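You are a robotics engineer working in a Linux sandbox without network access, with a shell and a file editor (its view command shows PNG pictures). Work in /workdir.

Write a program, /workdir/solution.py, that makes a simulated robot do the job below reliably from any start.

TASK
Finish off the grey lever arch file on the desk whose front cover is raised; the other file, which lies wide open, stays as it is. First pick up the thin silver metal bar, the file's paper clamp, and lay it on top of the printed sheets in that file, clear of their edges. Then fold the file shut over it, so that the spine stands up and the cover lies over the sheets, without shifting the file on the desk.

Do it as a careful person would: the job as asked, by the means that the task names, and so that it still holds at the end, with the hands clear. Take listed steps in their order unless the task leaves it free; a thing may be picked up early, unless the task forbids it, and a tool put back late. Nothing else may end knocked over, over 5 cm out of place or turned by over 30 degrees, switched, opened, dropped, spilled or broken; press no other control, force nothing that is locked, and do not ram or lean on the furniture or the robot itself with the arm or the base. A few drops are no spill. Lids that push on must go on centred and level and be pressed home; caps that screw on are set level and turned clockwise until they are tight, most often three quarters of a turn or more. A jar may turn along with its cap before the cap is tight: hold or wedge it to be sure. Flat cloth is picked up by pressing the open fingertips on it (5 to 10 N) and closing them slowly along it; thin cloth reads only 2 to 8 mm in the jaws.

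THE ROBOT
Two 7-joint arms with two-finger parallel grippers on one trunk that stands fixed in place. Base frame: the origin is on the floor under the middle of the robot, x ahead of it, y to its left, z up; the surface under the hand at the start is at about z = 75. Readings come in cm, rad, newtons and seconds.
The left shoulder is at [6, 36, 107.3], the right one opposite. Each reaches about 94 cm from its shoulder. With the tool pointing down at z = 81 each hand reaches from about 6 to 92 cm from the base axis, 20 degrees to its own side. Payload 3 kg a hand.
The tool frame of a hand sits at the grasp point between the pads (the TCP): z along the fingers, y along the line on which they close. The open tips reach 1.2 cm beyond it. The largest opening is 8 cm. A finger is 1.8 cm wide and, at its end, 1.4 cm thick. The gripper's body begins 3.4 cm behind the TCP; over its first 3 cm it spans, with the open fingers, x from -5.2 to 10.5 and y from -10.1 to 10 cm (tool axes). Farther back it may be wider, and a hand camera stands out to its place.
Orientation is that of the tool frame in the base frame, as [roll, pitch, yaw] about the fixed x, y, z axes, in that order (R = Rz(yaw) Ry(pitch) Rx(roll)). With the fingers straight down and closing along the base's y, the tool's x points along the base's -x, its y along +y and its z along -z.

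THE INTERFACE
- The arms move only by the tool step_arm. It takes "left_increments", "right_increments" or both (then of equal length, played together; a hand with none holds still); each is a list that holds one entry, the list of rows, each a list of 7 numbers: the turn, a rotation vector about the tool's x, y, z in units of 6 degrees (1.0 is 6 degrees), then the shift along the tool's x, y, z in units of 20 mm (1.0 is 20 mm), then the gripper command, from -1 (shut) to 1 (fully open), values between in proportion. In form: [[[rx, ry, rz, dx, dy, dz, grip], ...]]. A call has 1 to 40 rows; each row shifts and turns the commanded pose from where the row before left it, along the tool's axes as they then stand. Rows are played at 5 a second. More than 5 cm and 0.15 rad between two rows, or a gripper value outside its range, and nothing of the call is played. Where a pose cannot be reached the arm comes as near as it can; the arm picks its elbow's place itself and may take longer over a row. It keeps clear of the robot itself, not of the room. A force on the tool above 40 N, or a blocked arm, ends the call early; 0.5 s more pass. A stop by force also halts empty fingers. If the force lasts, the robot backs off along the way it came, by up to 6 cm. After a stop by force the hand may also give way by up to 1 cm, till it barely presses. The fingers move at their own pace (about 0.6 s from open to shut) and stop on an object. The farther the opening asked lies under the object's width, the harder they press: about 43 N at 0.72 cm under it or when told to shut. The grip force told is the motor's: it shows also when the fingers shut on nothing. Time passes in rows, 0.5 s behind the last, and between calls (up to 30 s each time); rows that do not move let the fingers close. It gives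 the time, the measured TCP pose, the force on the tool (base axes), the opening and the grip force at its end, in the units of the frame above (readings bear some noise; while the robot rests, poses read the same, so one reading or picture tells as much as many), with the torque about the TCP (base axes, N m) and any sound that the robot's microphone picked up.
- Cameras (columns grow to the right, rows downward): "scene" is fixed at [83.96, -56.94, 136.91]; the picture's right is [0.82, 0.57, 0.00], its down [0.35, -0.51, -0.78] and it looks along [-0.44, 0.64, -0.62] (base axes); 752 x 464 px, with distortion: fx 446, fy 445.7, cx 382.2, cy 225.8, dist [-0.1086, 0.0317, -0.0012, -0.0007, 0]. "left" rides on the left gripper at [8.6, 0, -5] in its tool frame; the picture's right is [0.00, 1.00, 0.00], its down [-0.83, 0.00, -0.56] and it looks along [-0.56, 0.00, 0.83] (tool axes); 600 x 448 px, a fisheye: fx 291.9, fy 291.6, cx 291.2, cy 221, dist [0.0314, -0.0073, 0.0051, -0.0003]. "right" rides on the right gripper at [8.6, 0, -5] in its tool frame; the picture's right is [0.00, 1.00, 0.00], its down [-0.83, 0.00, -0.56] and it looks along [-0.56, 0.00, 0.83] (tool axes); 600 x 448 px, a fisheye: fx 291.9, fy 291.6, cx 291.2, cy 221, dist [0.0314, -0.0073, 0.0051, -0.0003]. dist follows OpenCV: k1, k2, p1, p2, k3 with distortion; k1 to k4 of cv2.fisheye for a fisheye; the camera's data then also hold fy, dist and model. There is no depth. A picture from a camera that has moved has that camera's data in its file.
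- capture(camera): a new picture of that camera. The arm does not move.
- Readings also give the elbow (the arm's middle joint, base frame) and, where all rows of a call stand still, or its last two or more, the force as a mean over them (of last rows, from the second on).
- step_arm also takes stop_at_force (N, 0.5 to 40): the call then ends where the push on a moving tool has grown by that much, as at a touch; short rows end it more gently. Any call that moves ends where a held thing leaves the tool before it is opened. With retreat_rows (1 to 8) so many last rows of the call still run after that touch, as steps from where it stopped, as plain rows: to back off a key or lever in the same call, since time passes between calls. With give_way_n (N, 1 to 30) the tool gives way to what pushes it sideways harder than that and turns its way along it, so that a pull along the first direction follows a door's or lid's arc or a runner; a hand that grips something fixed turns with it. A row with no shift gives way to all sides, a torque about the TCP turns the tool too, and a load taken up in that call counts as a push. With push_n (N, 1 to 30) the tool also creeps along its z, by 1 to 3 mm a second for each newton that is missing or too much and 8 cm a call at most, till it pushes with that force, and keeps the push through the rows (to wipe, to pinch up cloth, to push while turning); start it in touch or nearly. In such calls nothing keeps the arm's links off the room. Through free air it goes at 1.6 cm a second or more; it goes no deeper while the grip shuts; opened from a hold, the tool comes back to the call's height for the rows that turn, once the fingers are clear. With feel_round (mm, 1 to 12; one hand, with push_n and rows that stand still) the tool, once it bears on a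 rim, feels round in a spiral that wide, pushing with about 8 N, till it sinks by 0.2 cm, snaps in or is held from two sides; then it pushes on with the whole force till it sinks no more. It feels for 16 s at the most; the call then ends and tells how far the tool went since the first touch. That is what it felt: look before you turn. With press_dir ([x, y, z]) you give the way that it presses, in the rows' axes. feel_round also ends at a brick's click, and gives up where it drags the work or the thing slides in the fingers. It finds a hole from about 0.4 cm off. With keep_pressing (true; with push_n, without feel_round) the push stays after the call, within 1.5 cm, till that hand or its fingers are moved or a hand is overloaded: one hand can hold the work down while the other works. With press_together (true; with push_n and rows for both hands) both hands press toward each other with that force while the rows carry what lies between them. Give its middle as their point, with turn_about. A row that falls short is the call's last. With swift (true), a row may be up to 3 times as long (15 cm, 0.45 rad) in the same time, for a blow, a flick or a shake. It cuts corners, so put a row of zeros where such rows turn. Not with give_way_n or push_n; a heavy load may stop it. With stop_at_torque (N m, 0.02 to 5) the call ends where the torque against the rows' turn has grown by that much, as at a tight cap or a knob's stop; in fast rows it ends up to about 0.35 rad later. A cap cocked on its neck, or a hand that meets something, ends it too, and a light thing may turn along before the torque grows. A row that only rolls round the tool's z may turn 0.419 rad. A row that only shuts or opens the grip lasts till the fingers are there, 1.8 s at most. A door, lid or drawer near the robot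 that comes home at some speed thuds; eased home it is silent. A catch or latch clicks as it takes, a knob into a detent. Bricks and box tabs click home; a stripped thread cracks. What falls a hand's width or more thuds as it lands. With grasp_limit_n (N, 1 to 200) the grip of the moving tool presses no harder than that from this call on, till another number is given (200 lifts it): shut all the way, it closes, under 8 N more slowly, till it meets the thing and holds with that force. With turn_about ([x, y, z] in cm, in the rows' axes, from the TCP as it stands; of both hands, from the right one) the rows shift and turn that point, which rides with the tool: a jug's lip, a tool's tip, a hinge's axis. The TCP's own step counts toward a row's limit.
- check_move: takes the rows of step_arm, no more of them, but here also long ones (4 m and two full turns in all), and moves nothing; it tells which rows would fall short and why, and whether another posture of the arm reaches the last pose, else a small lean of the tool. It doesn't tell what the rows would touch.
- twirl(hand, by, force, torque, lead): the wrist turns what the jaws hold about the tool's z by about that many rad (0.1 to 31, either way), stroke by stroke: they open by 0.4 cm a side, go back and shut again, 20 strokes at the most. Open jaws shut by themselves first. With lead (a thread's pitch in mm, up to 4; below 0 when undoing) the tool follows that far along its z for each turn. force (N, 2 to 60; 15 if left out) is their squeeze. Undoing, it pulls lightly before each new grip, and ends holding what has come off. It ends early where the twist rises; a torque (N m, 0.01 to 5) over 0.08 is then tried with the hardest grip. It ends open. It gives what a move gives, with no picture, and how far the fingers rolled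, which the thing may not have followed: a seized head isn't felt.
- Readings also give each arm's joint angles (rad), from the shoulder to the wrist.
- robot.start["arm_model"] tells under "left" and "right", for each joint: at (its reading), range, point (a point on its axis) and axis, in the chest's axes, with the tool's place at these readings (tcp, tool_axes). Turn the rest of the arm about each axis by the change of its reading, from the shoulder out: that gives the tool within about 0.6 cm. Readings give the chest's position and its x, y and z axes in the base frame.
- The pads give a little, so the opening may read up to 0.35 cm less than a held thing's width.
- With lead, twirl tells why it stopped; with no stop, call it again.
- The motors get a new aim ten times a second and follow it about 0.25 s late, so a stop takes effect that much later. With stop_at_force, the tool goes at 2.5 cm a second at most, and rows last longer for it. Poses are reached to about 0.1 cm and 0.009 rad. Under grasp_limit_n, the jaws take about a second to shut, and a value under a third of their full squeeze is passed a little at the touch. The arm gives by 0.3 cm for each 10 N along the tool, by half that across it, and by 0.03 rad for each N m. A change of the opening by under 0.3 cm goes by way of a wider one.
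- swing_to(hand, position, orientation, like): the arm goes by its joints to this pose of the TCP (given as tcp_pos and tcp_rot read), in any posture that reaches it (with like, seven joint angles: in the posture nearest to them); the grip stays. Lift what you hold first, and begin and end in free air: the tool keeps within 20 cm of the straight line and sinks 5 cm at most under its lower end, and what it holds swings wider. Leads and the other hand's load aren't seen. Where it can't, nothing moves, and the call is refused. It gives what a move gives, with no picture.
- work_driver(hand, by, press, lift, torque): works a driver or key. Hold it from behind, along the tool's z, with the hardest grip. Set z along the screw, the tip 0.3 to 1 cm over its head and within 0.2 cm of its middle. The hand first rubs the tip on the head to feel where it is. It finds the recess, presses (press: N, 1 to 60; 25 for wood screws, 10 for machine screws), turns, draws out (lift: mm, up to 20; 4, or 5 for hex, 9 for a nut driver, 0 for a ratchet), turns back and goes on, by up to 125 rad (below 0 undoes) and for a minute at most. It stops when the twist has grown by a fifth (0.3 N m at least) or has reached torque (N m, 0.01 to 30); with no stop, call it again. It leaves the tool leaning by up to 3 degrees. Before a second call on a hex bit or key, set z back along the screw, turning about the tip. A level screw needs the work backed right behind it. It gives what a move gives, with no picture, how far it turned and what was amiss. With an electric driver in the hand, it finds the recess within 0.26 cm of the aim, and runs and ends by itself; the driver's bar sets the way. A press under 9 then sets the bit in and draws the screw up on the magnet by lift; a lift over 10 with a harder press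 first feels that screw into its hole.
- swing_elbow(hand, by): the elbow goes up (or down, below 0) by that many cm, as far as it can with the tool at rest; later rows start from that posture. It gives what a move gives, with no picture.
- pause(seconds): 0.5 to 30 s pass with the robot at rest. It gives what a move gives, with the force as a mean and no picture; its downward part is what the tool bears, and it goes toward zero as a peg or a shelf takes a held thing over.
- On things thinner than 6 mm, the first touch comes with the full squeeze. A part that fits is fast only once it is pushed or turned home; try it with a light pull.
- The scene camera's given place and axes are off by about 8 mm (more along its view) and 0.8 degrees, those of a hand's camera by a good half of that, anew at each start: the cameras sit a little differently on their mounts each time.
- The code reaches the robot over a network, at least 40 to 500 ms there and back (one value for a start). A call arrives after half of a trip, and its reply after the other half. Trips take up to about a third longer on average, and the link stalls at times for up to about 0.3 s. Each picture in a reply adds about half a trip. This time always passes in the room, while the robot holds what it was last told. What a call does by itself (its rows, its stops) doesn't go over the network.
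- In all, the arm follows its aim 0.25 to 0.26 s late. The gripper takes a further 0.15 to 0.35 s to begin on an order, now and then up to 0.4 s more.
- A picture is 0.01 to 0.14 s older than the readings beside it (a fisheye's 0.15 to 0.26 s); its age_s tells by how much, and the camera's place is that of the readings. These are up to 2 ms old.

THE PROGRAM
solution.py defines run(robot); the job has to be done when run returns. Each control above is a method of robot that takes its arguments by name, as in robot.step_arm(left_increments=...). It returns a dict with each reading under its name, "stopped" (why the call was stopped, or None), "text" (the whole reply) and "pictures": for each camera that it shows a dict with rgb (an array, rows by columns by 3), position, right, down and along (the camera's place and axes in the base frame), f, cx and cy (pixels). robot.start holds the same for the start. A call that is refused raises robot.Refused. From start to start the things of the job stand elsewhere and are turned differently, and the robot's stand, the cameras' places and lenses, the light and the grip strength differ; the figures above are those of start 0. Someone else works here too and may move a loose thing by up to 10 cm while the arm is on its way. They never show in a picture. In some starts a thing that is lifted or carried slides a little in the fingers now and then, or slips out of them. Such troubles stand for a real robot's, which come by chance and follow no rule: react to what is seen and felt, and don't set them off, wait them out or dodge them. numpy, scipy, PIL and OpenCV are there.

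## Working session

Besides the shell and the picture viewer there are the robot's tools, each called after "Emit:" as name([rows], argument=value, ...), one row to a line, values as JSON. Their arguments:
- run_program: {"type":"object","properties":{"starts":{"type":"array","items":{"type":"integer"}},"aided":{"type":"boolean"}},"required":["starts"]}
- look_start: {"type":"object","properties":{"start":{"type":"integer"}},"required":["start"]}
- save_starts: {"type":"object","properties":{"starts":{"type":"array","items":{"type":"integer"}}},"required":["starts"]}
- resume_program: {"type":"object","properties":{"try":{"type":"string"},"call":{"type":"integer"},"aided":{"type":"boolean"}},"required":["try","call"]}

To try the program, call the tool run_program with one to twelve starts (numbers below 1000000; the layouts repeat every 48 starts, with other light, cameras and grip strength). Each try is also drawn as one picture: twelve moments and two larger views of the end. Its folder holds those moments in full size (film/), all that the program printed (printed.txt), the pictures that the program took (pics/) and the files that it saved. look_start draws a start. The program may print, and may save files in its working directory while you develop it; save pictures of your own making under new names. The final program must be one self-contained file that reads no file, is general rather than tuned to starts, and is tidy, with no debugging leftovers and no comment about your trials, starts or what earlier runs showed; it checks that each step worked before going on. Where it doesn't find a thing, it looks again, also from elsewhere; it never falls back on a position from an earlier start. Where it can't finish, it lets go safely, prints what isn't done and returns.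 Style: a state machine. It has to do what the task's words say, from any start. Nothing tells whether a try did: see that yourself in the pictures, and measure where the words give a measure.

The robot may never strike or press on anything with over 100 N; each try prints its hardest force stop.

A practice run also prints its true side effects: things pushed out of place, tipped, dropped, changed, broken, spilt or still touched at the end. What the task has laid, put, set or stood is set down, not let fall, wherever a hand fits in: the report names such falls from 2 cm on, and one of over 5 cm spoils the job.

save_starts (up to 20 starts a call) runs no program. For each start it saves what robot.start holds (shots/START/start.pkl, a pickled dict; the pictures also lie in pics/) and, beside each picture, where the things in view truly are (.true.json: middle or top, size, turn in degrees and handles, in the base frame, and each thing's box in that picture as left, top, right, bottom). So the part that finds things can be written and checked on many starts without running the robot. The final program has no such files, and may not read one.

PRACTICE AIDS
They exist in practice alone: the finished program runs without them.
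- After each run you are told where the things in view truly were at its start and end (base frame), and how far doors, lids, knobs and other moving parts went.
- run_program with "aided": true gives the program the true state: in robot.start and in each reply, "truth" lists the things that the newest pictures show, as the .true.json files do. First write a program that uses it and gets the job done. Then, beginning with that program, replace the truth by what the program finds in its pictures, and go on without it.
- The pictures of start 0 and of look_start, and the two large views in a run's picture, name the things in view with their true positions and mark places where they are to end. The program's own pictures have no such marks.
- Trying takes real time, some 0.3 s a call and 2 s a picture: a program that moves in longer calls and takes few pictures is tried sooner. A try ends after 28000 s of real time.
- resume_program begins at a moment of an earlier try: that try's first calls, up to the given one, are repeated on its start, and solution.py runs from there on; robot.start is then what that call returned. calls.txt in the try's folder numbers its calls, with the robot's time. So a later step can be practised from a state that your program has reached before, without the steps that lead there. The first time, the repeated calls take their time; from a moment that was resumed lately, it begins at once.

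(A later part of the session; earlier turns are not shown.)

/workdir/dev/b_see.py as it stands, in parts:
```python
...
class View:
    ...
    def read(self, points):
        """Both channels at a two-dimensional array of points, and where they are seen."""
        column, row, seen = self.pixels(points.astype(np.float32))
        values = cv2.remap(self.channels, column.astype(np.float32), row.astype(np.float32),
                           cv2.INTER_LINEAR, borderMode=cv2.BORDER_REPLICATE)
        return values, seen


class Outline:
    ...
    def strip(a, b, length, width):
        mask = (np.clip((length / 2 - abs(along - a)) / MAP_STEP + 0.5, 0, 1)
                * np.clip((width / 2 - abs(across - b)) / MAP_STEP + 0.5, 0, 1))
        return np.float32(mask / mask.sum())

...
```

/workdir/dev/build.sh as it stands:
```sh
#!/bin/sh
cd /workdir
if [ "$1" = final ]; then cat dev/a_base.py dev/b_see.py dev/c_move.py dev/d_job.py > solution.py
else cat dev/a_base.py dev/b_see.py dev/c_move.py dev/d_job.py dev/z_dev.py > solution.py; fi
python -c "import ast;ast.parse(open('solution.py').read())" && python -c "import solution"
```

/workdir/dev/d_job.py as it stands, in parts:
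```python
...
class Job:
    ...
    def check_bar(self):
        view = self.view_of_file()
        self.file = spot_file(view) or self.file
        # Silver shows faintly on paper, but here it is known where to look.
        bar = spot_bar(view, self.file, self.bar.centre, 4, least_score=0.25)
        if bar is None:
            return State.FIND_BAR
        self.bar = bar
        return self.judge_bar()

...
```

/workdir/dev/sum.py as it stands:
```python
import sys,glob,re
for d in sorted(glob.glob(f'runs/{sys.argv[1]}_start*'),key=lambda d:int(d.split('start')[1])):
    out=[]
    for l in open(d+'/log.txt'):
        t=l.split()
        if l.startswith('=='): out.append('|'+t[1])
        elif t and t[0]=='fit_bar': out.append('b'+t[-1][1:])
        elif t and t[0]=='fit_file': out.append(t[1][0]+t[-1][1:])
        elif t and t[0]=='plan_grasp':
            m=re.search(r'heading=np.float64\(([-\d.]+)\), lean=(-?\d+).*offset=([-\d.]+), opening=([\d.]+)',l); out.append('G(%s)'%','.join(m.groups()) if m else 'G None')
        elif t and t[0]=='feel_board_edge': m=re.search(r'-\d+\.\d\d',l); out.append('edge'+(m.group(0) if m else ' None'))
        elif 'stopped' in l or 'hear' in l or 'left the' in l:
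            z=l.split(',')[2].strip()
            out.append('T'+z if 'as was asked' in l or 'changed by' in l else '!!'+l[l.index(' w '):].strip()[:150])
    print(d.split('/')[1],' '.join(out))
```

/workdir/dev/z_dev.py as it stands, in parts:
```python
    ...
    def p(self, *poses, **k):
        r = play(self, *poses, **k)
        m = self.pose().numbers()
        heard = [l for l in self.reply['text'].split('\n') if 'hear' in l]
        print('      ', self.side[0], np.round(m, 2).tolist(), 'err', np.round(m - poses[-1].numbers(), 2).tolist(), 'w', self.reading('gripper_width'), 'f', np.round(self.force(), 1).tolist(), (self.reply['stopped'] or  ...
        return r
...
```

View /workdir/tmp/odd.png

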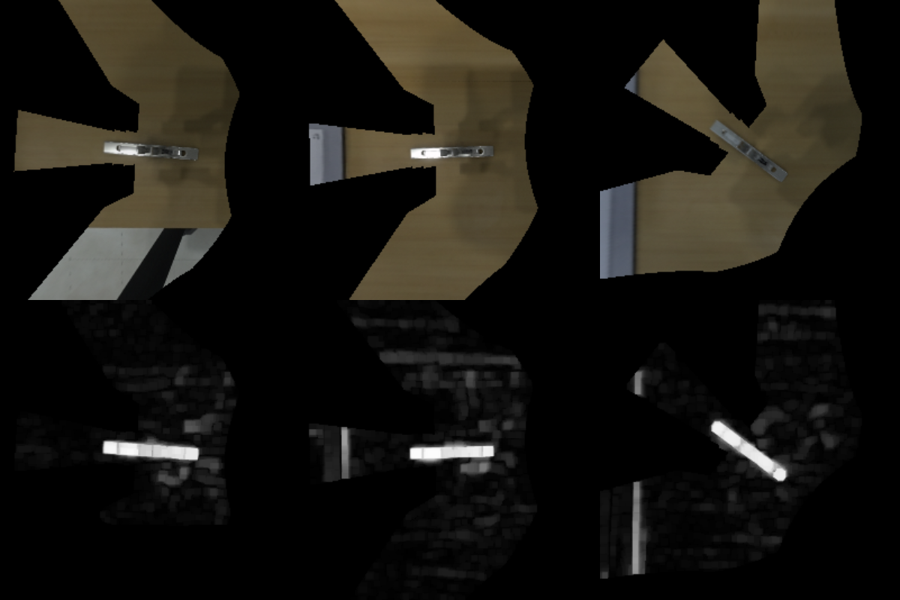

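```bash
cd /workdir && sed -i 's/least_score=0.25)/least_score=0.2)/' dev/d_job.py && dev/build.sh && grep -n least_score solution.py
```

```text
298:def spot_bar(view, file, centre, span, least_score=0.33):
301:    return bar if score > least_score else None
691:        bar = spot_bar(view, self.file, self.bar.centre, 4, least_score=0.2)
```

Emit:
run_program(starts=[70,1999,1215,1607,2550,1558,1950,1852])

```text
start 70: the program ran to its end; ended at 206 s after 75 calls; force stops 0; side effects: none; picture: runs/021_start70/film.png
truly, at the start (base frame, cm): paper compressor bar middle [67.4, -26.4, 75.2], turned -4.0 degrees; voucher file posts top [72.0, 6.2, 75.3], turned -90.0 degrees; voucher file spine middle [72.4, 24.6, 75.1], turned to 0.0 degrees (shut 90.0, open 0.0); compressor bar far jaw middle [67.5, -25.3, 75.6], slid to 0.06 (shut 0.0, open -0.2); voucher file cover middle [72.0, 23.7, 88.7], turned to 108.0 degrees (shut 101.0, open 0.0); compressor bar near jaw middle [67.3, -27.5, 75.6], slid to 0.06 (shut 0.0, open -0.2); cash voucher middle [72.5, 7.1, 75.4], its own corners [[57.9, 16.8, 75.3], [57.6, -4.2, 75.3], [87.3, -4.7, 75.3], [87.6, 16.3, 75.3]], 100% lying open; cash voucher middle [71.9, 7.2, 75.3], its own corners [[57.0, 16.7, 75.3], [57.1, -4.3, 75.3], [86.8, -4.2, 75.3], [86.7, 16.8, 75.3]], 100% lying open; cash voucher middle [72.2, 7.3, 75.3], its own corners [[57.5, 17.1, 75.3], [57.2, -3.9, 75.3], [86.9, -4.4, 75.3], [87.2, 16.6, 75.3]], 100% lying open; voucher file middle [72.0, 7.0, 77.6], turned -90.0 degrees; voucher file lever middle [68.9, 17.1, 76.8], turned to -0.0 degrees (shut 0.0, open 68.0); voucher file arches middle [72.0, 18.6, 78.7], turned to -0.0 degrees (shut 0.0, open 25.0)
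truly, at the end (base frame, cm): paper compressor bar middle [71.5, 4.0, 75.6], turned -91.0 degrees; voucher file posts top [72.0, 6.3, 75.3], turned -90.0 degrees; voucher file spine middle [72.5, 21.1, 78.7], turned to 91.0 degrees (shut 90.0, open 0.0); voucher file cover middle [72.0, 7.2, 78.8], turned to 102.5 degrees (shut 101.0, open 0.0); voucher file arches middle [72.1, 18.7, 78.7], turned to -0.0 degrees (shut 0.0, open 25.0); compressor bar far jaw middle [72.6, 4.0, 75.9], slid to 0.06 (shut 0.0, open -0.2); compressor bar near jaw middle [70.4, 4.1, 75.9], slid to 0.06 (shut 0.0, open -0.2); cash voucher middle [72.5, 7.1, 75.4], its own corners [[58.0, 16.9, 75.3], [57.5, -4.1, 75.3], [87.2, -4.7, 75.3], [87.7, 16.3, 75.3]], 100% lying open; cash voucher middle [72.2, 7.4, 75.3], its own corners [[57.6, 17.2, 75.3], [57.1, -3.8, 75.3], [86.8, -4.4, 75.3], [87.3, 16.6, 75.3]], 100% lying open; cash voucher middle [71.9, 7.3, 75.3], its own corners [[57.1, 16.9, 75.3], [57.0, -4.1, 75.3], [86.7, -4.2, 75.3], [86.8, 16.8, 75.3]], 100% lying open; voucher file middle [72.0, 7.0, 77.6], turned -90.0 degrees; voucher file lever middle [69.0, 17.2, 76.8], turned to -0.0 degrees (shut 0.0, open 68.0)
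truly, parts that move: voucher file spine turns from 90 (shut) to 0 (open) degrees: 0 at the start, 0 to 91 on the way, 91 at the end; compressor bar far jaw slides from 0 (shut) to -2 (open) mm: 0.6 at the start, 0.6 to 0.6 on the way, 0.6 at the end; voucher file cover turns from 101 (shut) to 0 (open) degrees: 108 at the start, 101.7 to 108 on the way, 102.5 at the end; compressor bar near jaw slides from 0 (shut) to -2 (open) mm: 0.6 at the start, 0.6 to 0.6 on the way, 0.6 at the end; voucher file lever turns from 0 (shut) to 68 (open) degrees: -0 at the start, -0 to -0 on the way, -0 at the end; voucher file arches turns from 0 (shut) to 25 (open) degrees: -0 at the start, -0 to -0 on the way, -0 at the end; top desk pedestal drawer slides from 0 (shut) to 455 (open) mm: 0 at the start, 0 to 0 on the way, 0 at the end
find_file find_bar pick_bar lay_bar find_bar pick_bar lay_bar check_bar lower_cover check_cover push_spine check_shut | Done.

start 1999: the program ran to its end; ended at 179 s after 64 calls; force stops 0; side effects: none; picture: runs/021_start1999/film.png
truly, at the start (base frame, cm): paper compressor bar middle [60.7, -37.1, 75.2], turned -69.0 degrees; voucher file posts top [62.0, 1.2, 75.3], turned -90.0 degrees; voucher file spine middle [62.4, 19.6, 75.1], turned to 0.0 degrees (shut 90.0, open 0.0); voucher file cover middle [62.0, 18.7, 88.7], turned to 108.0 degrees (shut 101.0, open 0.0); voucher file lower eyelet spring middle [61.8, 21.9, 78.9], slid to 0.0 (shut 0.0, open 0.2); voucher file upper eyelet spring middle [62.2, 21.9, 78.9], slid to -0.0 (shut 0.0, open 0.2); compressor bar far jaw middle [61.7, -36.7, 75.6], slid to 0.06 (shut 0.0, open -0.2); compressor bar near jaw middle [59.7, -37.5, 75.6], slid to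 0.06 (shut 0.0, open -0.2); cash voucher middle [62.5, 2.0, 75.4], its own corners [[47.9, 11.7, 75.3], [47.6, -9.3, 75.3], [77.3, -9.7, 75.3], [77.6, 11.3, 75.3]], 100% lying open; cash voucher middle [62.2, 2.3, 75.3], its own corners [[47.5, 12.0, 75.3], [47.2, -9.0, 75.3], [76.9, -9.4, 75.3], [77.2, 11.6, 75.3]], 100% lying open; cash voucher middle [61.9, 2.2, 75.3], its own corners [[47.0, 11.7, 75.3], [47.1, -9.3, 75.3], [76.8, -9.2, 75.3], [76.7, 11.8, 75.3]], 100% lying open; voucher file middle [62.0, 1.9, 77.6], turned -90.0 degrees; voucher file arches middle [62.0, 13.6, 78.7], turned to -0.0 degrees (shut 0.0, open 25.0); voucher file lever middle [58.9, 12.1, 76.8], turned to -0.0 degrees (shut 0.0, open 68.0)
truly, at the end (base frame, cm): paper compressor bar middle [62.0, -1.3, 75.6], turned -91.0 degrees; voucher file posts top [62.1, 1.2, 75.3], turned -91.0 degrees; voucher file spine middle [62.7, 16.1, 78.7], turned to 91.0 degrees (shut 90.0, open 0.0); voucher file cover middle [62.1, 2.1, 78.8], turned to 102.5 degrees (shut 101.0, open 0.0); voucher file arches middle [62.3, 13.6, 78.7], turned to -0.0 degrees (shut 0.0, open 25.0); compressor bar near jaw middle [61.0, -1.3, 75.9], slid to 0.06 (shut 0.0, open -0.2); cash voucher middle [62.6, 2.1, 75.4], its own corners [[48.0, 12.0, 75.3], [47.5, -9.0, 75.3], [77.2, -9.8, 75.3], [77.7, 11.2, 75.3]], 100% lying open; voucher file middle [62.1, 2.0, 77.6], turned -91.0 degrees
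truly, parts that move: voucher file spine turns from 90 (shut) to 0 (open) degrees: 0 at the start, 0 to 91 on the way, 91 at the end; voucher file cover turns from 101 (shut) to 0 (open) degrees: 108 at the start, 101.6 to 108 on the way, 102.5 at the end; voucher file lower eyelet spring slides from 0 (shut) to 2 (open) mm: 0 at the start, 0 to 0 on the way, 0 at the end; voucher file upper eyelet spring slides from 0 (shut) to 2 (open) mm: -0 at the start, -0 to -0 on the way, -0 at the end; compressor bar far jaw slides from 0 (shut) to -2 (open) mm: 0.6 at the start, 0.6 to 0.6 on the way, 0.6 at the end; compressor bar near jaw slides from 0 (shut) to -2 (open) mm: 0.6 at the start, 0.6 to 0.6 on the way, 0.6 at the end; voucher file arches turns from 0 (shut) to 25 (open) degrees: -0 at the start, -0 to -0 on the way, -0 at the end; voucher file lever turns from 0 (shut) to 68 (open) degrees: -0 at the start, -0 to -0 on the way, -0 at the end
find_file find_bar pick_bar lay_bar check_bar lower_cover check_cover push_spine check_shut | Done.

start 1215: the program ran to its end; ended at 174 s after 60 calls; force stops 0; side effects: none; picture: runs/021_start1215/film.png
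truly, at the start (base frame, cm): paper compressor bar middle [64.9, -42.8, 75.2], turned -54.0 degrees; voucher file posts top [57.0, 1.2, 75.3], turned -90.0 degrees; voucher file spine middle [57.4, 19.6, 75.1], turned to 0.0 degrees (shut 90.0, open 0.0); voucher file cover middle [57.0, 18.7, 88.7], turned to 108.0 degrees (shut 101.0, open 0.0); voucher file lower eyelet spring middle [56.8, 21.9, 78.9], slid to 0.0 (shut 0.0, open 0.2); voucher file arches middle [57.0, 13.6, 78.7], turned to -0.0 degrees (shut 0.0, open 25.0); compressor bar far jaw middle [65.8, -42.2, 75.6], slid to 0.06 (shut 0.0, open -0.2); voucher file lever middle [53.9, 12.1, 76.8], turned to -0.0 degrees (shut 0.0, open 68.0); compressor bar near jaw middle [64.0, -43.4, 75.6], slid to 0.06 (shut 0.0, open -0.2); voucher file middle [57.0, 2.0, 77.6], turned -90.0 degrees; cash voucher middle [57.2, 2.3, 75.3], its own corners [[42.5, 12.1, 75.3], [42.2, -8.9, 75.3], [71.9, -9.4, 75.3], [72.2, 11.6, 75.3]], 100% lying open; cash voucher middle [56.9, 2.2, 75.3], its own corners [[42.0, 11.7, 75.3], [42.1, -9.3, 75.3], [71.8, -9.2, 75.3], [71.7, 11.8, 75.3]], 100% lying open; cash voucher middle [57.5, 2.1, 75.4], its own corners [[42.9, 11.8, 75.3], [42.6, -9.2, 75.3], [72.3, -9.7, 75.3], [72.6, 11.3, 75.3]], 100% lying open
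truly, at the end (base frame, cm): paper compressor bar middle [57.6, -0.7, 75.6], turned -91.0 degrees; voucher file posts top [57.1, 1.6, 75.3], turned -90.0 degrees; voucher file spine middle [57.6, 16.5, 78.7], turned to 91.0 degrees (shut 90.0, open 0.0); voucher file cover middle [57.1, 2.5, 78.8], turned to 102.5 degrees (shut 101.0, open 0.0); voucher file arches middle [57.2, 14.0, 78.7], turned to -0.0 degrees (shut 0.0, open 25.0); compressor bar near jaw middle [56.5, -0.7, 75.9], slid to 0.06 (shut 0.0, open -0.2); compressor bar far jaw middle [58.6, -0.7, 75.9], slid to 0.06 (shut 0.0, open -0.2); cash voucher middle [57.6, 2.4, 75.4], its own corners [[43.0, 12.2, 75.3], [42.6, -8.8, 75.3], [72.2, -9.4, 75.3], [72.7, 11.6, 75.3]], 100% lying open; cash voucher middle [57.2, 2.6, 75.3], its own corners [[42.6, 12.5, 75.3], [42.1, -8.5, 75.3], [71.8, -9.2, 75.3], [72.3, 11.8, 75.3]], 100% lying open; cash voucher middle [57.0, 2.7, 75.3], its own corners [[42.2, 12.2, 75.3], [42.1, -8.8, 75.3], [71.8, -8.9, 75.3], [71.9, 12.1, 75.3]], 100% lying open; voucher file middle [57.1, 2.4, 77.6], turned -90.0 degrees
truly, parts that move: voucher file spine turns from 90 (shut) to 0 (open) degrees: 0 at the start, 0 to 91 on the way, 91 at the end; voucher file cover turns from 101 (shut) to 0 (open) degrees: 108 at the start, 101 to 108 on the way, 102.5 at the end; voucher file lower eyelet spring slides from 0 (shut) to 2 (open) mm: 0 at the start, 0 to 0 on the way, 0 at the end; voucher file arches turns from 0 (shut) to 25 (open) degrees: -0 at the start, -0 to -0 on the way, -0 at the end; compressor bar far jaw slides from 0 (shut) to -2 (open) mm: 0.6 at the start, 0.6 to 0.6 on the way, 0.6 at the end; voucher file lever turns from 0 (shut) to 68 (open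) degrees: -0 at the start, -0 to -0 on the way, -0 at the end; compressor bar near jaw slides from 0 (shut) to -2 (open) mm: 0.6 at the start, 0.6 to 0.6 on the way, 0.6 at the end
find_file find_bar pick_bar lay_bar check_bar lower_cover check_cover push_spine check_shut | Done.

start 1607: the program ran to its end; ended at 176 s after 66 calls; force stops 0; side effects: none; picture: runs/021_start1607/film.png
truly, at the start (base frame, cm): paper compressor bar middle [84.8, -14.6, 75.2], turned 122.0 degrees; voucher file posts top [57.0, -3.8, 75.3], turned -90.0 degrees; voucher file spine middle [57.4, 14.6, 75.1], turned to 0.0 degrees (shut 90.0, open 0.0); voucher file cover middle [57.0, 13.7, 88.7], turned to 108.0 degrees (shut 101.0, open 0.0); cash voucher middle [57.5, -3.0, 75.4], its own corners [[42.9, 6.7, 75.3], [42.6, -14.3, 75.3], [72.3, -14.7, 75.3], [72.6, 6.3, 75.3]], 100% lying open; cash voucher middle [56.9, -2.8, 75.3], its own corners [[42.0, 6.7, 75.3], [42.1, -14.3, 75.3], [71.8, -14.2, 75.3], [71.7, 6.8, 75.3]], 100% lying open; cash voucher middle [57.2, -2.7, 75.3], its own corners [[42.5, 7.0, 75.3], [42.2, -14.0, 75.3], [71.9, -14.4, 75.3], [72.2, 6.6, 75.3]], 100% lying open; voucher file middle [57.0, -3.1, 77.6], turned -90.0 degrees; voucher file arches middle [57.0, 8.6, 78.7], turned to -0.0 degrees (shut 0.0, open 25.0); voucher file lever middle [53.9, 7.1, 76.8], turned to -0.0 degrees (shut 0.0, open 68.0); compressor bar far jaw middle [83.9, -15.2, 75.6], slid to 0.06 (shut 0.0, open -0.2); compressor bar near jaw middle [85.7, -14.0, 75.6], slid to 0.06 (shut 0.0, open -0.2)
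truly, at the end (base frame, cm): voucher file posts top [57.1, -3.8, 75.3], turned -90.0 degrees; voucher file spine middle [57.5, 11.1, 78.7], turned to 91.0 degrees (shut 90.0, open 0.0); voucher file cover middle [57.1, -2.9, 78.8], turned to 102.5 degrees (shut 101.0, open 0.0); voucher file arches middle [57.1, 8.6, 78.7], turned to -0.0 degrees (shut 0.0, open 25.0); voucher file middle [57.1, -3.0, 77.6], turned -90.0 degrees
truly, parts that move: voucher file spine turns from 90 (shut) to 0 (open) degrees: 0 at the start, 0 to 91 on the way, 91 at the end; voucher file cover turns from 101 (shut) to 0 (open) degrees: 108 at the start, 101.8 to 108 on the way, 102.5 at the end; voucher file arches turns from 0 (shut) to 25 (open) degrees: -0 at the start, -0 to -0 on the way, -0 at the end; voucher file lever turns from 0 (shut) to 68 (open) degrees: -0 at the start, -0 to -0 on the way, -0 at the end; compressor bar far jaw slides from 0 (shut) to -2 (open) mm: 0.6 at the start, 0.6 to 0.6 on the way, 0.6 at the end; compressor bar near jaw slides from 0 (shut) to -2 (open) mm: 0.6 at the start, 0.6 to 0.6 on the way, 0.6 at the end; bill file lever turns from 0 (shut) to 68 (open) degrees: -0 at the start, -0 to -0 on the way, -0 at the end; bill file spine turns from 90 (shut) to 0 (open) degrees: 0 at the start, 0 to 0 on the way, 0 at the end
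find_file find_bar pick_bar lay_bar check_bar lower_cover check_cover push_spine check_shut | Done.

start 2550: the program ran to its end; ended at 157 s after 60 calls; force stops 0; side effects: none; picture: runs/021_start2550/film.png
truly, at the start (base frame, cm): paper compressor bar middle [73.6, -32.3, 75.2], turned -142.0 degrees; voucher file posts top [62.0, 6.2, 75.3], turned -90.0 degrees; voucher file spine middle [62.4, 24.6, 75.1], turned to 0.0 degrees (shut 90.0, open 0.0); voucher file cover middle [62.0, 23.7, 88.7], turned to 108.0 degrees (shut 101.0, open 0.0); voucher file arches middle [62.0, 18.6, 78.7], turned to -0.0 degrees (shut 0.0, open 25.0); voucher file lever middle [58.9, 17.1, 76.8], turned to -0.0 degrees (shut 0.0, open 68.0); cash voucher middle [61.9, 7.2, 75.3], its own corners [[47.0, 16.7, 75.3], [47.1, -4.3, 75.3], [76.8, -4.2, 75.3], [76.7, 16.8, 75.3]], 100% lying open; cash voucher middle [62.5, 7.0, 75.4], its own corners [[47.9, 16.7, 75.3], [47.6, -4.3, 75.3], [77.3, -4.7, 75.3], [77.6, 16.3, 75.3]], 100% lying open; cash voucher middle [62.2, 7.3, 75.3], its own corners [[47.5, 17.0, 75.3], [47.2, -4.0, 75.3], [76.9, -4.4, 75.3], [77.2, 16.6, 75.3]], 100% lying open; compressor bar near jaw middle [72.9, -31.5, 75.6], slid to 0.06 (shut 0.0, open -0.2); voucher file middle [62.0, 6.9, 77.6], turned -90.0 degrees; compressor bar far jaw middle [74.2, -33.2, 75.6], slid to 0.06 (shut 0.0, open -0.2)
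truly, at the end (base frame, cm): paper compressor bar middle [62.0, 4.9, 75.6], turned -91.0 degrees; voucher file posts top [62.0, 6.5, 75.3], turned -90.0 degrees; voucher file spine middle [62.4, 21.4, 78.7], turned to 91.0 degrees (shut 90.0, open 0.0); voucher file cover middle [62.0, 7.4, 78.8], turned to 102.5 degrees (shut 101.0, open 0.0); voucher file arches middle [62.0, 18.9, 78.7], turned to -0.0 degrees (shut 0.0, open 25.0); compressor bar far jaw middle [63.1, 4.9, 75.9], slid to 0.06 (shut 0.0, open -0.2); compressor bar near jaw middle [60.9, 4.9, 75.9], slid to 0.06 (shut 0.0, open -0.2); cash voucher middle [62.4, 7.4, 75.4], its own corners [[47.9, 17.2, 75.3], [47.5, -3.8, 75.3], [77.2, -4.3, 75.3], [77.5, 16.7, 75.3]], 100% lying open; cash voucher middle [62.1, 7.7, 75.3], its own corners [[47.5, 17.5, 75.3], [47.0, -3.5, 75.3], [76.7, -4.1, 75.3], [77.2, 16.9, 75.3]], 100% lying open; cash voucher middle [61.9, 7.7, 75.3], its own corners [[47.0, 17.2, 75.3], [47.0, -3.8, 75.3], [76.7, -3.8, 75.3], [76.7, 17.2, 75.3]], 100% lying open; voucher file middle [62.0, 7.3, 77.6], turned -90.0 degrees
truly, parts that move: voucher file spine turns from 90 (shut) to 0 (open) degrees: 0 at the start, 0 to 91 on the way, 91 at the end; voucher file cover turns from 101 (shut) to 0 (open) degrees: 108 at the start, 100.9 to 108 on the way, 102.5 at the end; voucher file arches turns from 0 (shut) to 25 (open) degrees: -0 at the start, -0 to -0 on the way, -0 at the end; voucher file lever turns from 0 (shut) to 68 (open) degrees: -0 at the start, -0 to -0 on the way, -0 at the end; compressor bar near jaw slides from 0 (shut) to -2 (open) mm: 0.6 at the start, 0.6 to 0.6 on the way, 0.6 at the end; compressor bar far jaw slides from 0 (shut) to -2 (open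) mm: 0.6 at the start, 0.6 to 0.6 on the way, 0.6 at the end; top desk pedestal drawer slides from 0 (shut) to 455 (open) mm: 0 at the start, 0 to 0 on the way, 0 at the end; middle desk pedestal drawer slides from 0 (shut) to 455 (open) mm: 0 at the start, 0 to 0 on the way, 0 at the end
find_file find_bar pick_bar lay_bar check_bar lower_cover check_cover push_spine check_shut | Done.

start 1558: the program ran to its end; ended at 162 s after 62 calls; force stops 0; side effects: none; picture: runs/021_start1558/film.png
truly, at the start (base frame, cm): paper compressor bar middle [67.4, -26.4, 75.2], turned -4.0 degrees; voucher file posts top [72.0, 6.2, 75.3], turned -90.0 degrees; voucher file spine middle [72.4, 24.6, 75.1], turned to 0.0 degrees (shut 90.0, open 0.0); compressor bar far jaw middle [67.5, -25.4, 75.6], slid to 0.06 (shut 0.0, open -0.2); compressor bar near jaw middle [67.3, -27.5, 75.6], slid to 0.06 (shut 0.0, open -0.2); voucher file cover middle [72.0, 23.7, 88.7], turned to 108.0 degrees (shut 101.0, open 0.0); cash voucher middle [72.5, 7.0, 75.4], its own corners [[57.9, 16.7, 75.3], [57.6, -4.3, 75.3], [87.3, -4.7, 75.3], [87.6, 16.3, 75.3]], 100% lying open; cash voucher middle [71.9, 7.2, 75.3], its own corners [[57.0, 16.7, 75.3], [57.1, -4.3, 75.3], [86.8, -4.2, 75.3], [86.7, 16.8, 75.3]], 100% lying open; voucher file lever middle [68.9, 17.1, 76.8], turned to -0.0 degrees (shut 0.0, open 68.0); cash voucher middle [72.2, 7.3, 75.3], its own corners [[57.5, 17.0, 75.3], [57.2, -4.0, 75.3], [86.9, -4.4, 75.3], [87.2, 16.6, 75.3]], 100% lying open; voucher file arches middle [72.0, 18.6, 78.7], turned to -0.0 degrees (shut 0.0, open 25.0); voucher file middle [72.0, 6.9, 77.6], turned -90.0 degrees
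truly, at the end (base frame, cm): paper compressor bar middle [71.9, 4.3, 75.6], turned -90.0 degrees; voucher file posts top [71.9, 6.6, 75.3], turned -90.0 degrees; voucher file spine middle [72.3, 21.4, 78.7], turned to 91.0 degrees (shut 90.0, open 0.0); voucher file cover middle [71.9, 7.4, 78.8], turned to 102.5 degrees (shut 101.0, open 0.0); voucher file arches middle [71.9, 19.0, 78.7], turned to -0.0 degrees (shut 0.0, open 25.0); compressor bar far jaw middle [73.0, 4.3, 75.9], slid to 0.06 (shut 0.0, open -0.2); compressor bar near jaw middle [70.9, 4.3, 75.9], slid to 0.06 (shut 0.0, open -0.2); cash voucher middle [72.4, 7.3, 75.4], its own corners [[57.8, 17.0, 75.3], [57.5, -4.0, 75.3], [87.2, -4.5, 75.3], [87.5, 16.5, 75.3]], 100% lying open; cash voucher middle [72.1, 7.5, 75.3], its own corners [[57.5, 17.3, 75.3], [57.1, -3.7, 75.3], [86.8, -4.2, 75.3], [87.1, 16.8, 75.3]], 100% lying open; cash voucher middle [71.9, 7.5, 75.3], its own corners [[57.0, 17.0, 75.3], [57.0, -4.0, 75.3], [86.7, -4.0, 75.3], [86.7, 17.0, 75.3]], 100% lying open; voucher file middle [71.9, 7.3, 77.6], turned -90.0 degrees; voucher file lever middle [68.9, 17.4, 76.8], turned to -0.0 degrees (shut 0.0, open 68.0)
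truly, parts that move: voucher file spine turns from 90 (shut) to 0 (open) degrees: 0 at the start, 0 to 91 on the way, 91 at the end; compressor bar far jaw slides from 0 (shut) to -2 (open) mm: 0.6 at the start, 0.6 to 0.6 on the way, 0.6 at the end; compressor bar near jaw slides from 0 (shut) to -2 (open) mm: 0.6 at the start, 0.6 to 0.6 on the way, 0.6 at the end; voucher file cover turns from 101 (shut) to 0 (open) degrees: 108 at the start, 100.9 to 108 on the way, 102.5 at the end; voucher file lever turns from 0 (shut) to 68 (open) degrees: -0 at the start, -0 to -0 on the way, -0 at the end; voucher file arches turns from 0 (shut) to 25 (open) degrees: -0 at the start, -0 to -0 on the way, -0 at the end; top desk pedestal drawer slides from 0 (shut) to 455 (open) mm: 0 at the start, 0 to 0 on the way, 0 at the end
find_file find_bar pick_bar lay_bar check_bar lower_cover check_cover push_spine check_shut | Done.

start 1950: the program ran to its end; ended at 168 s after 63 calls; force stops 0; side effects: none; picture: runs/021_start1950/film.png
truly, at the start (base frame, cm): paper compressor bar middle [63.6, -18.2, 75.2], turned -118.0 degrees; voucher file posts top [57.0, 1.2, 75.3], turned -90.0 degrees; voucher file spine middle [57.4, 19.6, 75.1], turned to 0.0 degrees (shut 90.0, open 0.0); voucher file cover middle [57.0, 18.7, 88.7], turned to 108.0 degrees (shut 101.0, open 0.0); voucher file arches middle [57.0, 13.6, 78.7], turned to -0.0 degrees (shut 0.0, open 25.0); compressor bar near jaw middle [62.7, -17.7, 75.6], slid to 0.06 (shut 0.0, open -0.2); compressor bar far jaw middle [64.5, -18.7, 75.6], slid to 0.06 (shut 0.0, open -0.2); voucher file lever middle [53.9, 12.1, 76.8], turned to -0.0 degrees (shut 0.0, open 68.0); cash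 voucher middle [57.5, 2.0, 75.4], its own corners [[42.9, 11.7, 75.3], [42.6, -9.3, 75.3], [72.3, -9.7, 75.3], [72.6, 11.3, 75.3]], 100% lying open; cash voucher middle [57.2, 2.3, 75.3], its own corners [[42.5, 12.0, 75.3], [42.2, -9.0, 75.3], [71.9, -9.4, 75.3], [72.2, 11.6, 75.3]], 100% lying open; cash voucher middle [56.9, 2.2, 75.3], its own corners [[42.0, 11.7, 75.3], [42.1, -9.3, 75.3], [71.8, -9.2, 75.3], [71.7, 11.8, 75.3]], 100% lying open; voucher file middle [57.0, 1.9, 77.6], turned -90.0 degrees
truly, at the end (base frame, cm): voucher file posts top [57.1, 1.1, 75.3], turned -90.0 degrees; voucher file spine middle [57.6, 16.0, 78.7], turned to 91.0 degrees (shut 90.0, open 0.0); voucher file cover middle [57.1, 2.0, 78.8], turned to 102.5 degrees (shut 101.0, open 0.0); voucher file arches middle [57.2, 13.5, 78.7], turned to -0.0 degrees (shut 0.0, open 25.0); cash voucher middle [57.5, 2.1, 75.4], its own corners [[43.0, 11.9, 75.3], [42.5, -9.1, 75.3], [72.2, -9.8, 75.3], [72.6, 11.2, 75.3]], 100% lying open; voucher file middle [57.1, 1.9, 77.6], turned -90.0 degrees
truly, parts that move: voucher file spine turns from 90 (shut) to 0 (open) degrees: 0 at the start, 0 to 91 on the way, 91 at the end; voucher file cover turns from 101 (shut) to 0 (open) degrees: 108 at the start, 101.5 to 108 on the way, 102.5 at the end; voucher file arches turns from 0 (shut) to 25 (open) degrees: -0 at the start, -0 to -0 on the way, -0 at the end; compressor bar near jaw slides from 0 (shut) to -2 (open) mm: 0.6 at the start, 0.6 to 0.6 on the way, 0.6 at the end; compressor bar far jaw slides from 0 (shut) to -2 (open) mm: 0.6 at the start, 0.6 to 0.6 on the way, 0.6 at the end; voucher file lever turns from 0 (shut) to 68 (open) degrees: -0 at the start, -0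 to -0 on the way, -0 at the end
find_file find_bar pick_bar lay_bar check_bar lower_cover check_cover push_spine check_shut | Done.

start 1852: the program ran to its end; ended at 168 s after 65 calls; force stops 0; side effects: none; picture: runs/021_start1852/film.png
truly, at the start (base frame, cm): paper compressor bar middle [82.2, -15.7, 75.2], turned 70.0 degrees; voucher file posts top [52.0, 6.2, 75.3], turned -90.0 degrees; voucher file spine middle [52.4, 24.6, 75.1], turned to 0.0 degrees (shut 90.0, open 0.0); voucher file cover middle [52.0, 23.7, 88.7], turned to 108.0 degrees (shut 101.0, open 0.0); voucher file arches middle [52.0, 18.6, 78.7], turned to -0.0 degrees (shut 0.0, open 25.0); voucher file lever middle [48.9, 17.1, 76.8], turned to -0.0 degrees (shut 0.0, open 68.0); voucher file middle [52.0, 6.9, 77.6], turned -90.0 degrees; cash voucher middle [52.2, 7.3, 75.3], its own corners [[37.5, 17.0, 75.3], [37.2, -4.0, 75.3], [66.9, -4.4, 75.3], [67.2, 16.6, 75.3]], 100% lying open; cash voucher middle [51.9, 7.2, 75.3], its own corners [[37.0, 16.7, 75.3], [37.1, -4.3, 75.3], [66.8, -4.2, 75.3], [66.7, 16.8, 75.3]], 100% lying open; cash voucher middle [52.5, 7.0, 75.4], its own corners [[37.9, 16.7, 75.3], [37.6, -4.2, 75.3], [67.3, -4.7, 75.3], [67.6, 16.3, 75.3]], 100% lying open
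truly, at the end (base frame, cm): voucher file posts top [51.9, 6.5, 75.3], turned -90.0 degrees; voucher file spine middle [52.2, 21.3, 78.7], turned to 92.0 degrees (shut 90.0, open 0.0); voucher file cover middle [51.9, 7.3, 78.8], turned to 101.5 degrees (shut 101.0, open 0.0); voucher file arches middle [51.8, 18.9, 78.7], turned to -0.0 degrees (shut 0.0, open 25.0); cash voucher middle [52.4, 7.4, 75.4], its own corners [[37.8, 17.2, 75.3], [37.5, -3.8, 75.3], [67.2, -4.3, 75.3], [67.5, 16.7, 75.3]], 100% lying open; voucher file middle [51.9, 7.3, 77.6], turned -90.0 degrees
truly, parts that move: voucher file spine turns from 90 (shut) to 0 (open) degrees: 0 at the start, 0 to 92 on the way, 92 at the end; voucher file cover turns from 101 (shut) to 0 (open) degrees: 108 at the start, 100.9 to 108 on the way, 101.5 at the end; voucher file arches turns from 0 (shut) to 25 (open) degrees: -0 at the start, -0 to -0 on the way, -0 at the end; voucher file lever turns from 0 (shut) to 68 (open) degrees: -0 at the start, -0 to -0 on the way, -0 at the end; compressor bar far jaw slides from 0 (shut) to -2 (open) mm: 0.6 at the start, 0.6 to 0.6 on the way, 0.6 at the end; compressor bar near jaw slides from 0 (shut) to -2 (open) mm: 0.6 at the start, 0.6 to 0.6 on the way, 0.6 at the end; bill file lever turns from 0 (shut) to 68 (open) degrees: -0 at the start, -0 to -0 on the way, -0 at the end; bill file arches turns from 0 (shut) to 25 (open) degrees: -0 at the start, -0 to -0 on the way, -0 at the end
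find_file find_bar pick_bar lay_bar check_bar lower_cover check_cover push_spine check_shut | Done.
```

```bash
cd /workdir && python - <<'EOF'
import glob,re,ast
for d in sorted(glob.glob('runs/021_start*'))+sorted(glob.glob('runs/018_start[1-4]*'))[:3]+sorted(glob.glob('runs/013_start1[3-6]')):
    t=open(d+'/log.txt').read(); t=t[t.index('feel_board_edge'):]
    L=[(ast.literal_eval(re.search(r'\[.*?\]',l).group(0)),ast.literal_eval(re.search(r' f (\[.*?\])',l).group(1)),'hear' in l) for l in t.split('\n') if l.strip().startswith('l ')]
    print(d[5:],' '.join(f"{p[1]%5:.2f}:{f[1]:.0f}"+('*' if h else '') for p,f,h in L[2:-2]), '| felt', re.findall(r'\d+\.\d+',t[t.index('check_shut'):].split('changed by')[0].split('\n')[-1])[2])
EOF
python dev/sum.py 021 | cut -c1-260 | sed 's/|lower_cover.*edge/ edge/' | head -3
```

```text
021_start1215 3.65:0 3.48:1 3.41:4 3.35:5 3.09:5 2.79:4 2.74:6 2.69:10 2.65:13 3.25:0 | felt 78.71
021_start1558 3.56:0 3.41:0 3.36:3 3.27:5 3.03:5 2.69:4 2.62:6 2.59:9 2.43:10 2.42:12 2.35:13 2.84:0 | felt 78.72
021_start1607 3.67:-0 3.48:-0 3.33:3 3.26:4 3.13:5 2.76:4 2.75:7 2.66:8 2.51:10 2.44:13 2.97:-0 | felt 78.83
021_start1852 3.67:0 3.46:1 3.41:4 3.22:5 3.04:5 2.76:4 2.68:7 2.61:9 2.52:13 3.21:-0 | felt 78.78
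021_start1950 3.80:0 3.56:0 3.38:1 3.37:3 3.26:5 3.05:5 2.85:5 2.83:8 2.67:9 2.59:11 2.48:13 2.94:0 | felt 78.9
021_start1999 3.62:0 3.51:-0 3.35:3 3.28:5 3.16:6 2.95:5 2.76:6 2.69:8 2.62:9 2.57:10 2.42:12 2.32:14 2.70:0 | felt 78.85
021_start2550 3.74:-0 3.55:-0 3.45:3 3.35:4 3.21:5 2.81:3 2.78:6 2.69:8 2.61:10 2.59:12 2.40:13 2.94:-0 | felt 78.71
021_start70 3.55:0 3.37:1 3.33:4 3.24:5 3.02:5 2.75:3 2.71:5 2.69:9 2.67:12 2.51:13 2.93:-0 | felt 78.78
018_start103 3.71:0 3.51:0 3.39:1 3.31:4 3.17:5 2.97:5 2.76:5 2.72:8 2.61:10 2.51:11 2.42:12 2.87:0 | felt 78.86
018_start156 3.67:0 3.58:0 3.41:2 3.32:4 3.24:5 2.97:4 2.80:6 2.73:8 2.65:10 2.55:11 2.41:13 3.00:0 | felt 78.86
018_start200 3.69:-0 3.49:1 3.38:4 3.23:5 3.08:5 2.80:5 2.78:8 2.76:11 2.61:14 3.16:-0 | felt 78.75
013_start13 3.90:-0 3.69:-0 3.46:-0 3.38:3 3.30:5 3.11:5 2.79:4 2.77:8 2.69:10 2.56:11 2.51:14 2.98:0 | felt 78.85
013_start14 3.66:-0 3.50:0 3.39:2 3.25:5 3.09:5 2.91:5 2.71:4 2.62:7 2.62:10 2.61:14 3.04:0 | felt 78.73
013_start15 4.03:0 3.76:-0 3.54:0 3.43:2 3.32:4 3.10:5 2.84:4 2.84:6 2.72:9 2.62:11 2.46:13 3.12:0 | felt 78.91
013_start16 3.86:0 3.73:0 3.53:1 3.47:4 3.35:6 3.25:5 2.98:5 2.97:6 2.90:9 2.77:11 2.67:12 3.09:0 | felt 78.85
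021_start70 |find_file r.35 r.60 r.55 |find_bar b.74 |pick_bar G(86.0,0,0.0,4.4) b.70 T76.25 |lay_bar !!w 0.0 f [-0.2, 1.7, -0.9] stopped in row 15 (right hand): the held thing left the tool; the commanded pose is now the measured one |find_bar b.77 |pick_bar 
021_start1215 |find_file r.66 r.58 |find_bar b.66 |pick_bar G(36.0,0,0.0,4.4) b.74 T76.24 |lay_bar T76.65 |check_bar r.64 b.51  edge-28.06 |check_shut T78.71
021_start1558 |find_file r.32 r.60 r.56 |find_bar b.75 |pick_bar G(86.0,0,0.0,4.4) b.73 T76.25 |lay_bar T76.65 |check_bar r.64 b.56  edge-28.17 |check_shut T78.72
```

```bash
cd /workdir && dev/build.sh final && cp solution.py tmp/solution_final.py && wc -l solution.py && awk 'length>100{print FNR": "length}' solution.py; grep -n "dev only\|pickle\|open(" solution.py; grep -n "#" solution.py | cut -c1-130; md5sum solution.py
```

```text
815 solution.py
19:DESK = 75.0                     # nominal height of the desk; felt again where it matters
22:# The hand and the arm.
23:TIP = 1.2                       # the fingertips reach this far beyond the TCP
25:WIDE = 8.0                      # largest opening
28:ARM_LENGTH = 71.9               # shoulder to wrist, stretched
30:# The bar.
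33:# The file. Its frame lies on the desk, under the middle of the fold between back board
34:# and spine: x runs along that fold, y from the board's free edge toward the spine.
37:CARD = 0.27                     # thickness of the boards
39:MECHANISM_Y = -7.5              # the lever and the arches stand beyond this line
40:COVER_FOLD = 108.0              # the raised cover rests against the spine at this angle
41:ON_ARCHES = 70.5                # at this angle of the spine the cover meets the arches
90:# ---------------------------------------------------------------- seeing
92:WOODY = 0.25                    # wood is warmer in colour than this, the file and the bar are not
93:MAP_STEP = 0.15                 # cm per pixel of a map of the desk
277:    # Print and the board's outline are thinner than the bar.
304:# ---------------------------------------------------------------- moving
455:    pose: Pose                  # with the fingertips on the desk
456:    offset: float               # of the fingertips from the bar's middle, along the heading
479:# ---------------------------------------------------------------- the job
484:HOVER, CARRY = 4.0, 3.0         # heights of the fingertips: for a last look, and with the bar
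485:BAR_PLACE_Y = -17.0             # on the sheets, with the hand clear of the arches
486:CAGE = 3.0                      # the opening in which the cover's edge rides loosely
541:    # ---- looking
591:    # ---- the bar
619:                # Look from higher up first; if that has been done, go by that look.
638:                arm.play(arm.aim.moved(0.06 * UP))      # so as not to drag the sheets
652:            arm.touch_down(DESK - 0.5, force=7.0)       # firmly, to level a bar that hangs askew
690:        # Silver shows faintly on paper, but here it is known where to look.
697:    # ---- the cover
739:    # ---- the spine
788:        # Take the weight off before drawing back, or the file would come along.
c06cd8f29c584811107e9e8cedf41ff4  solution.py
```

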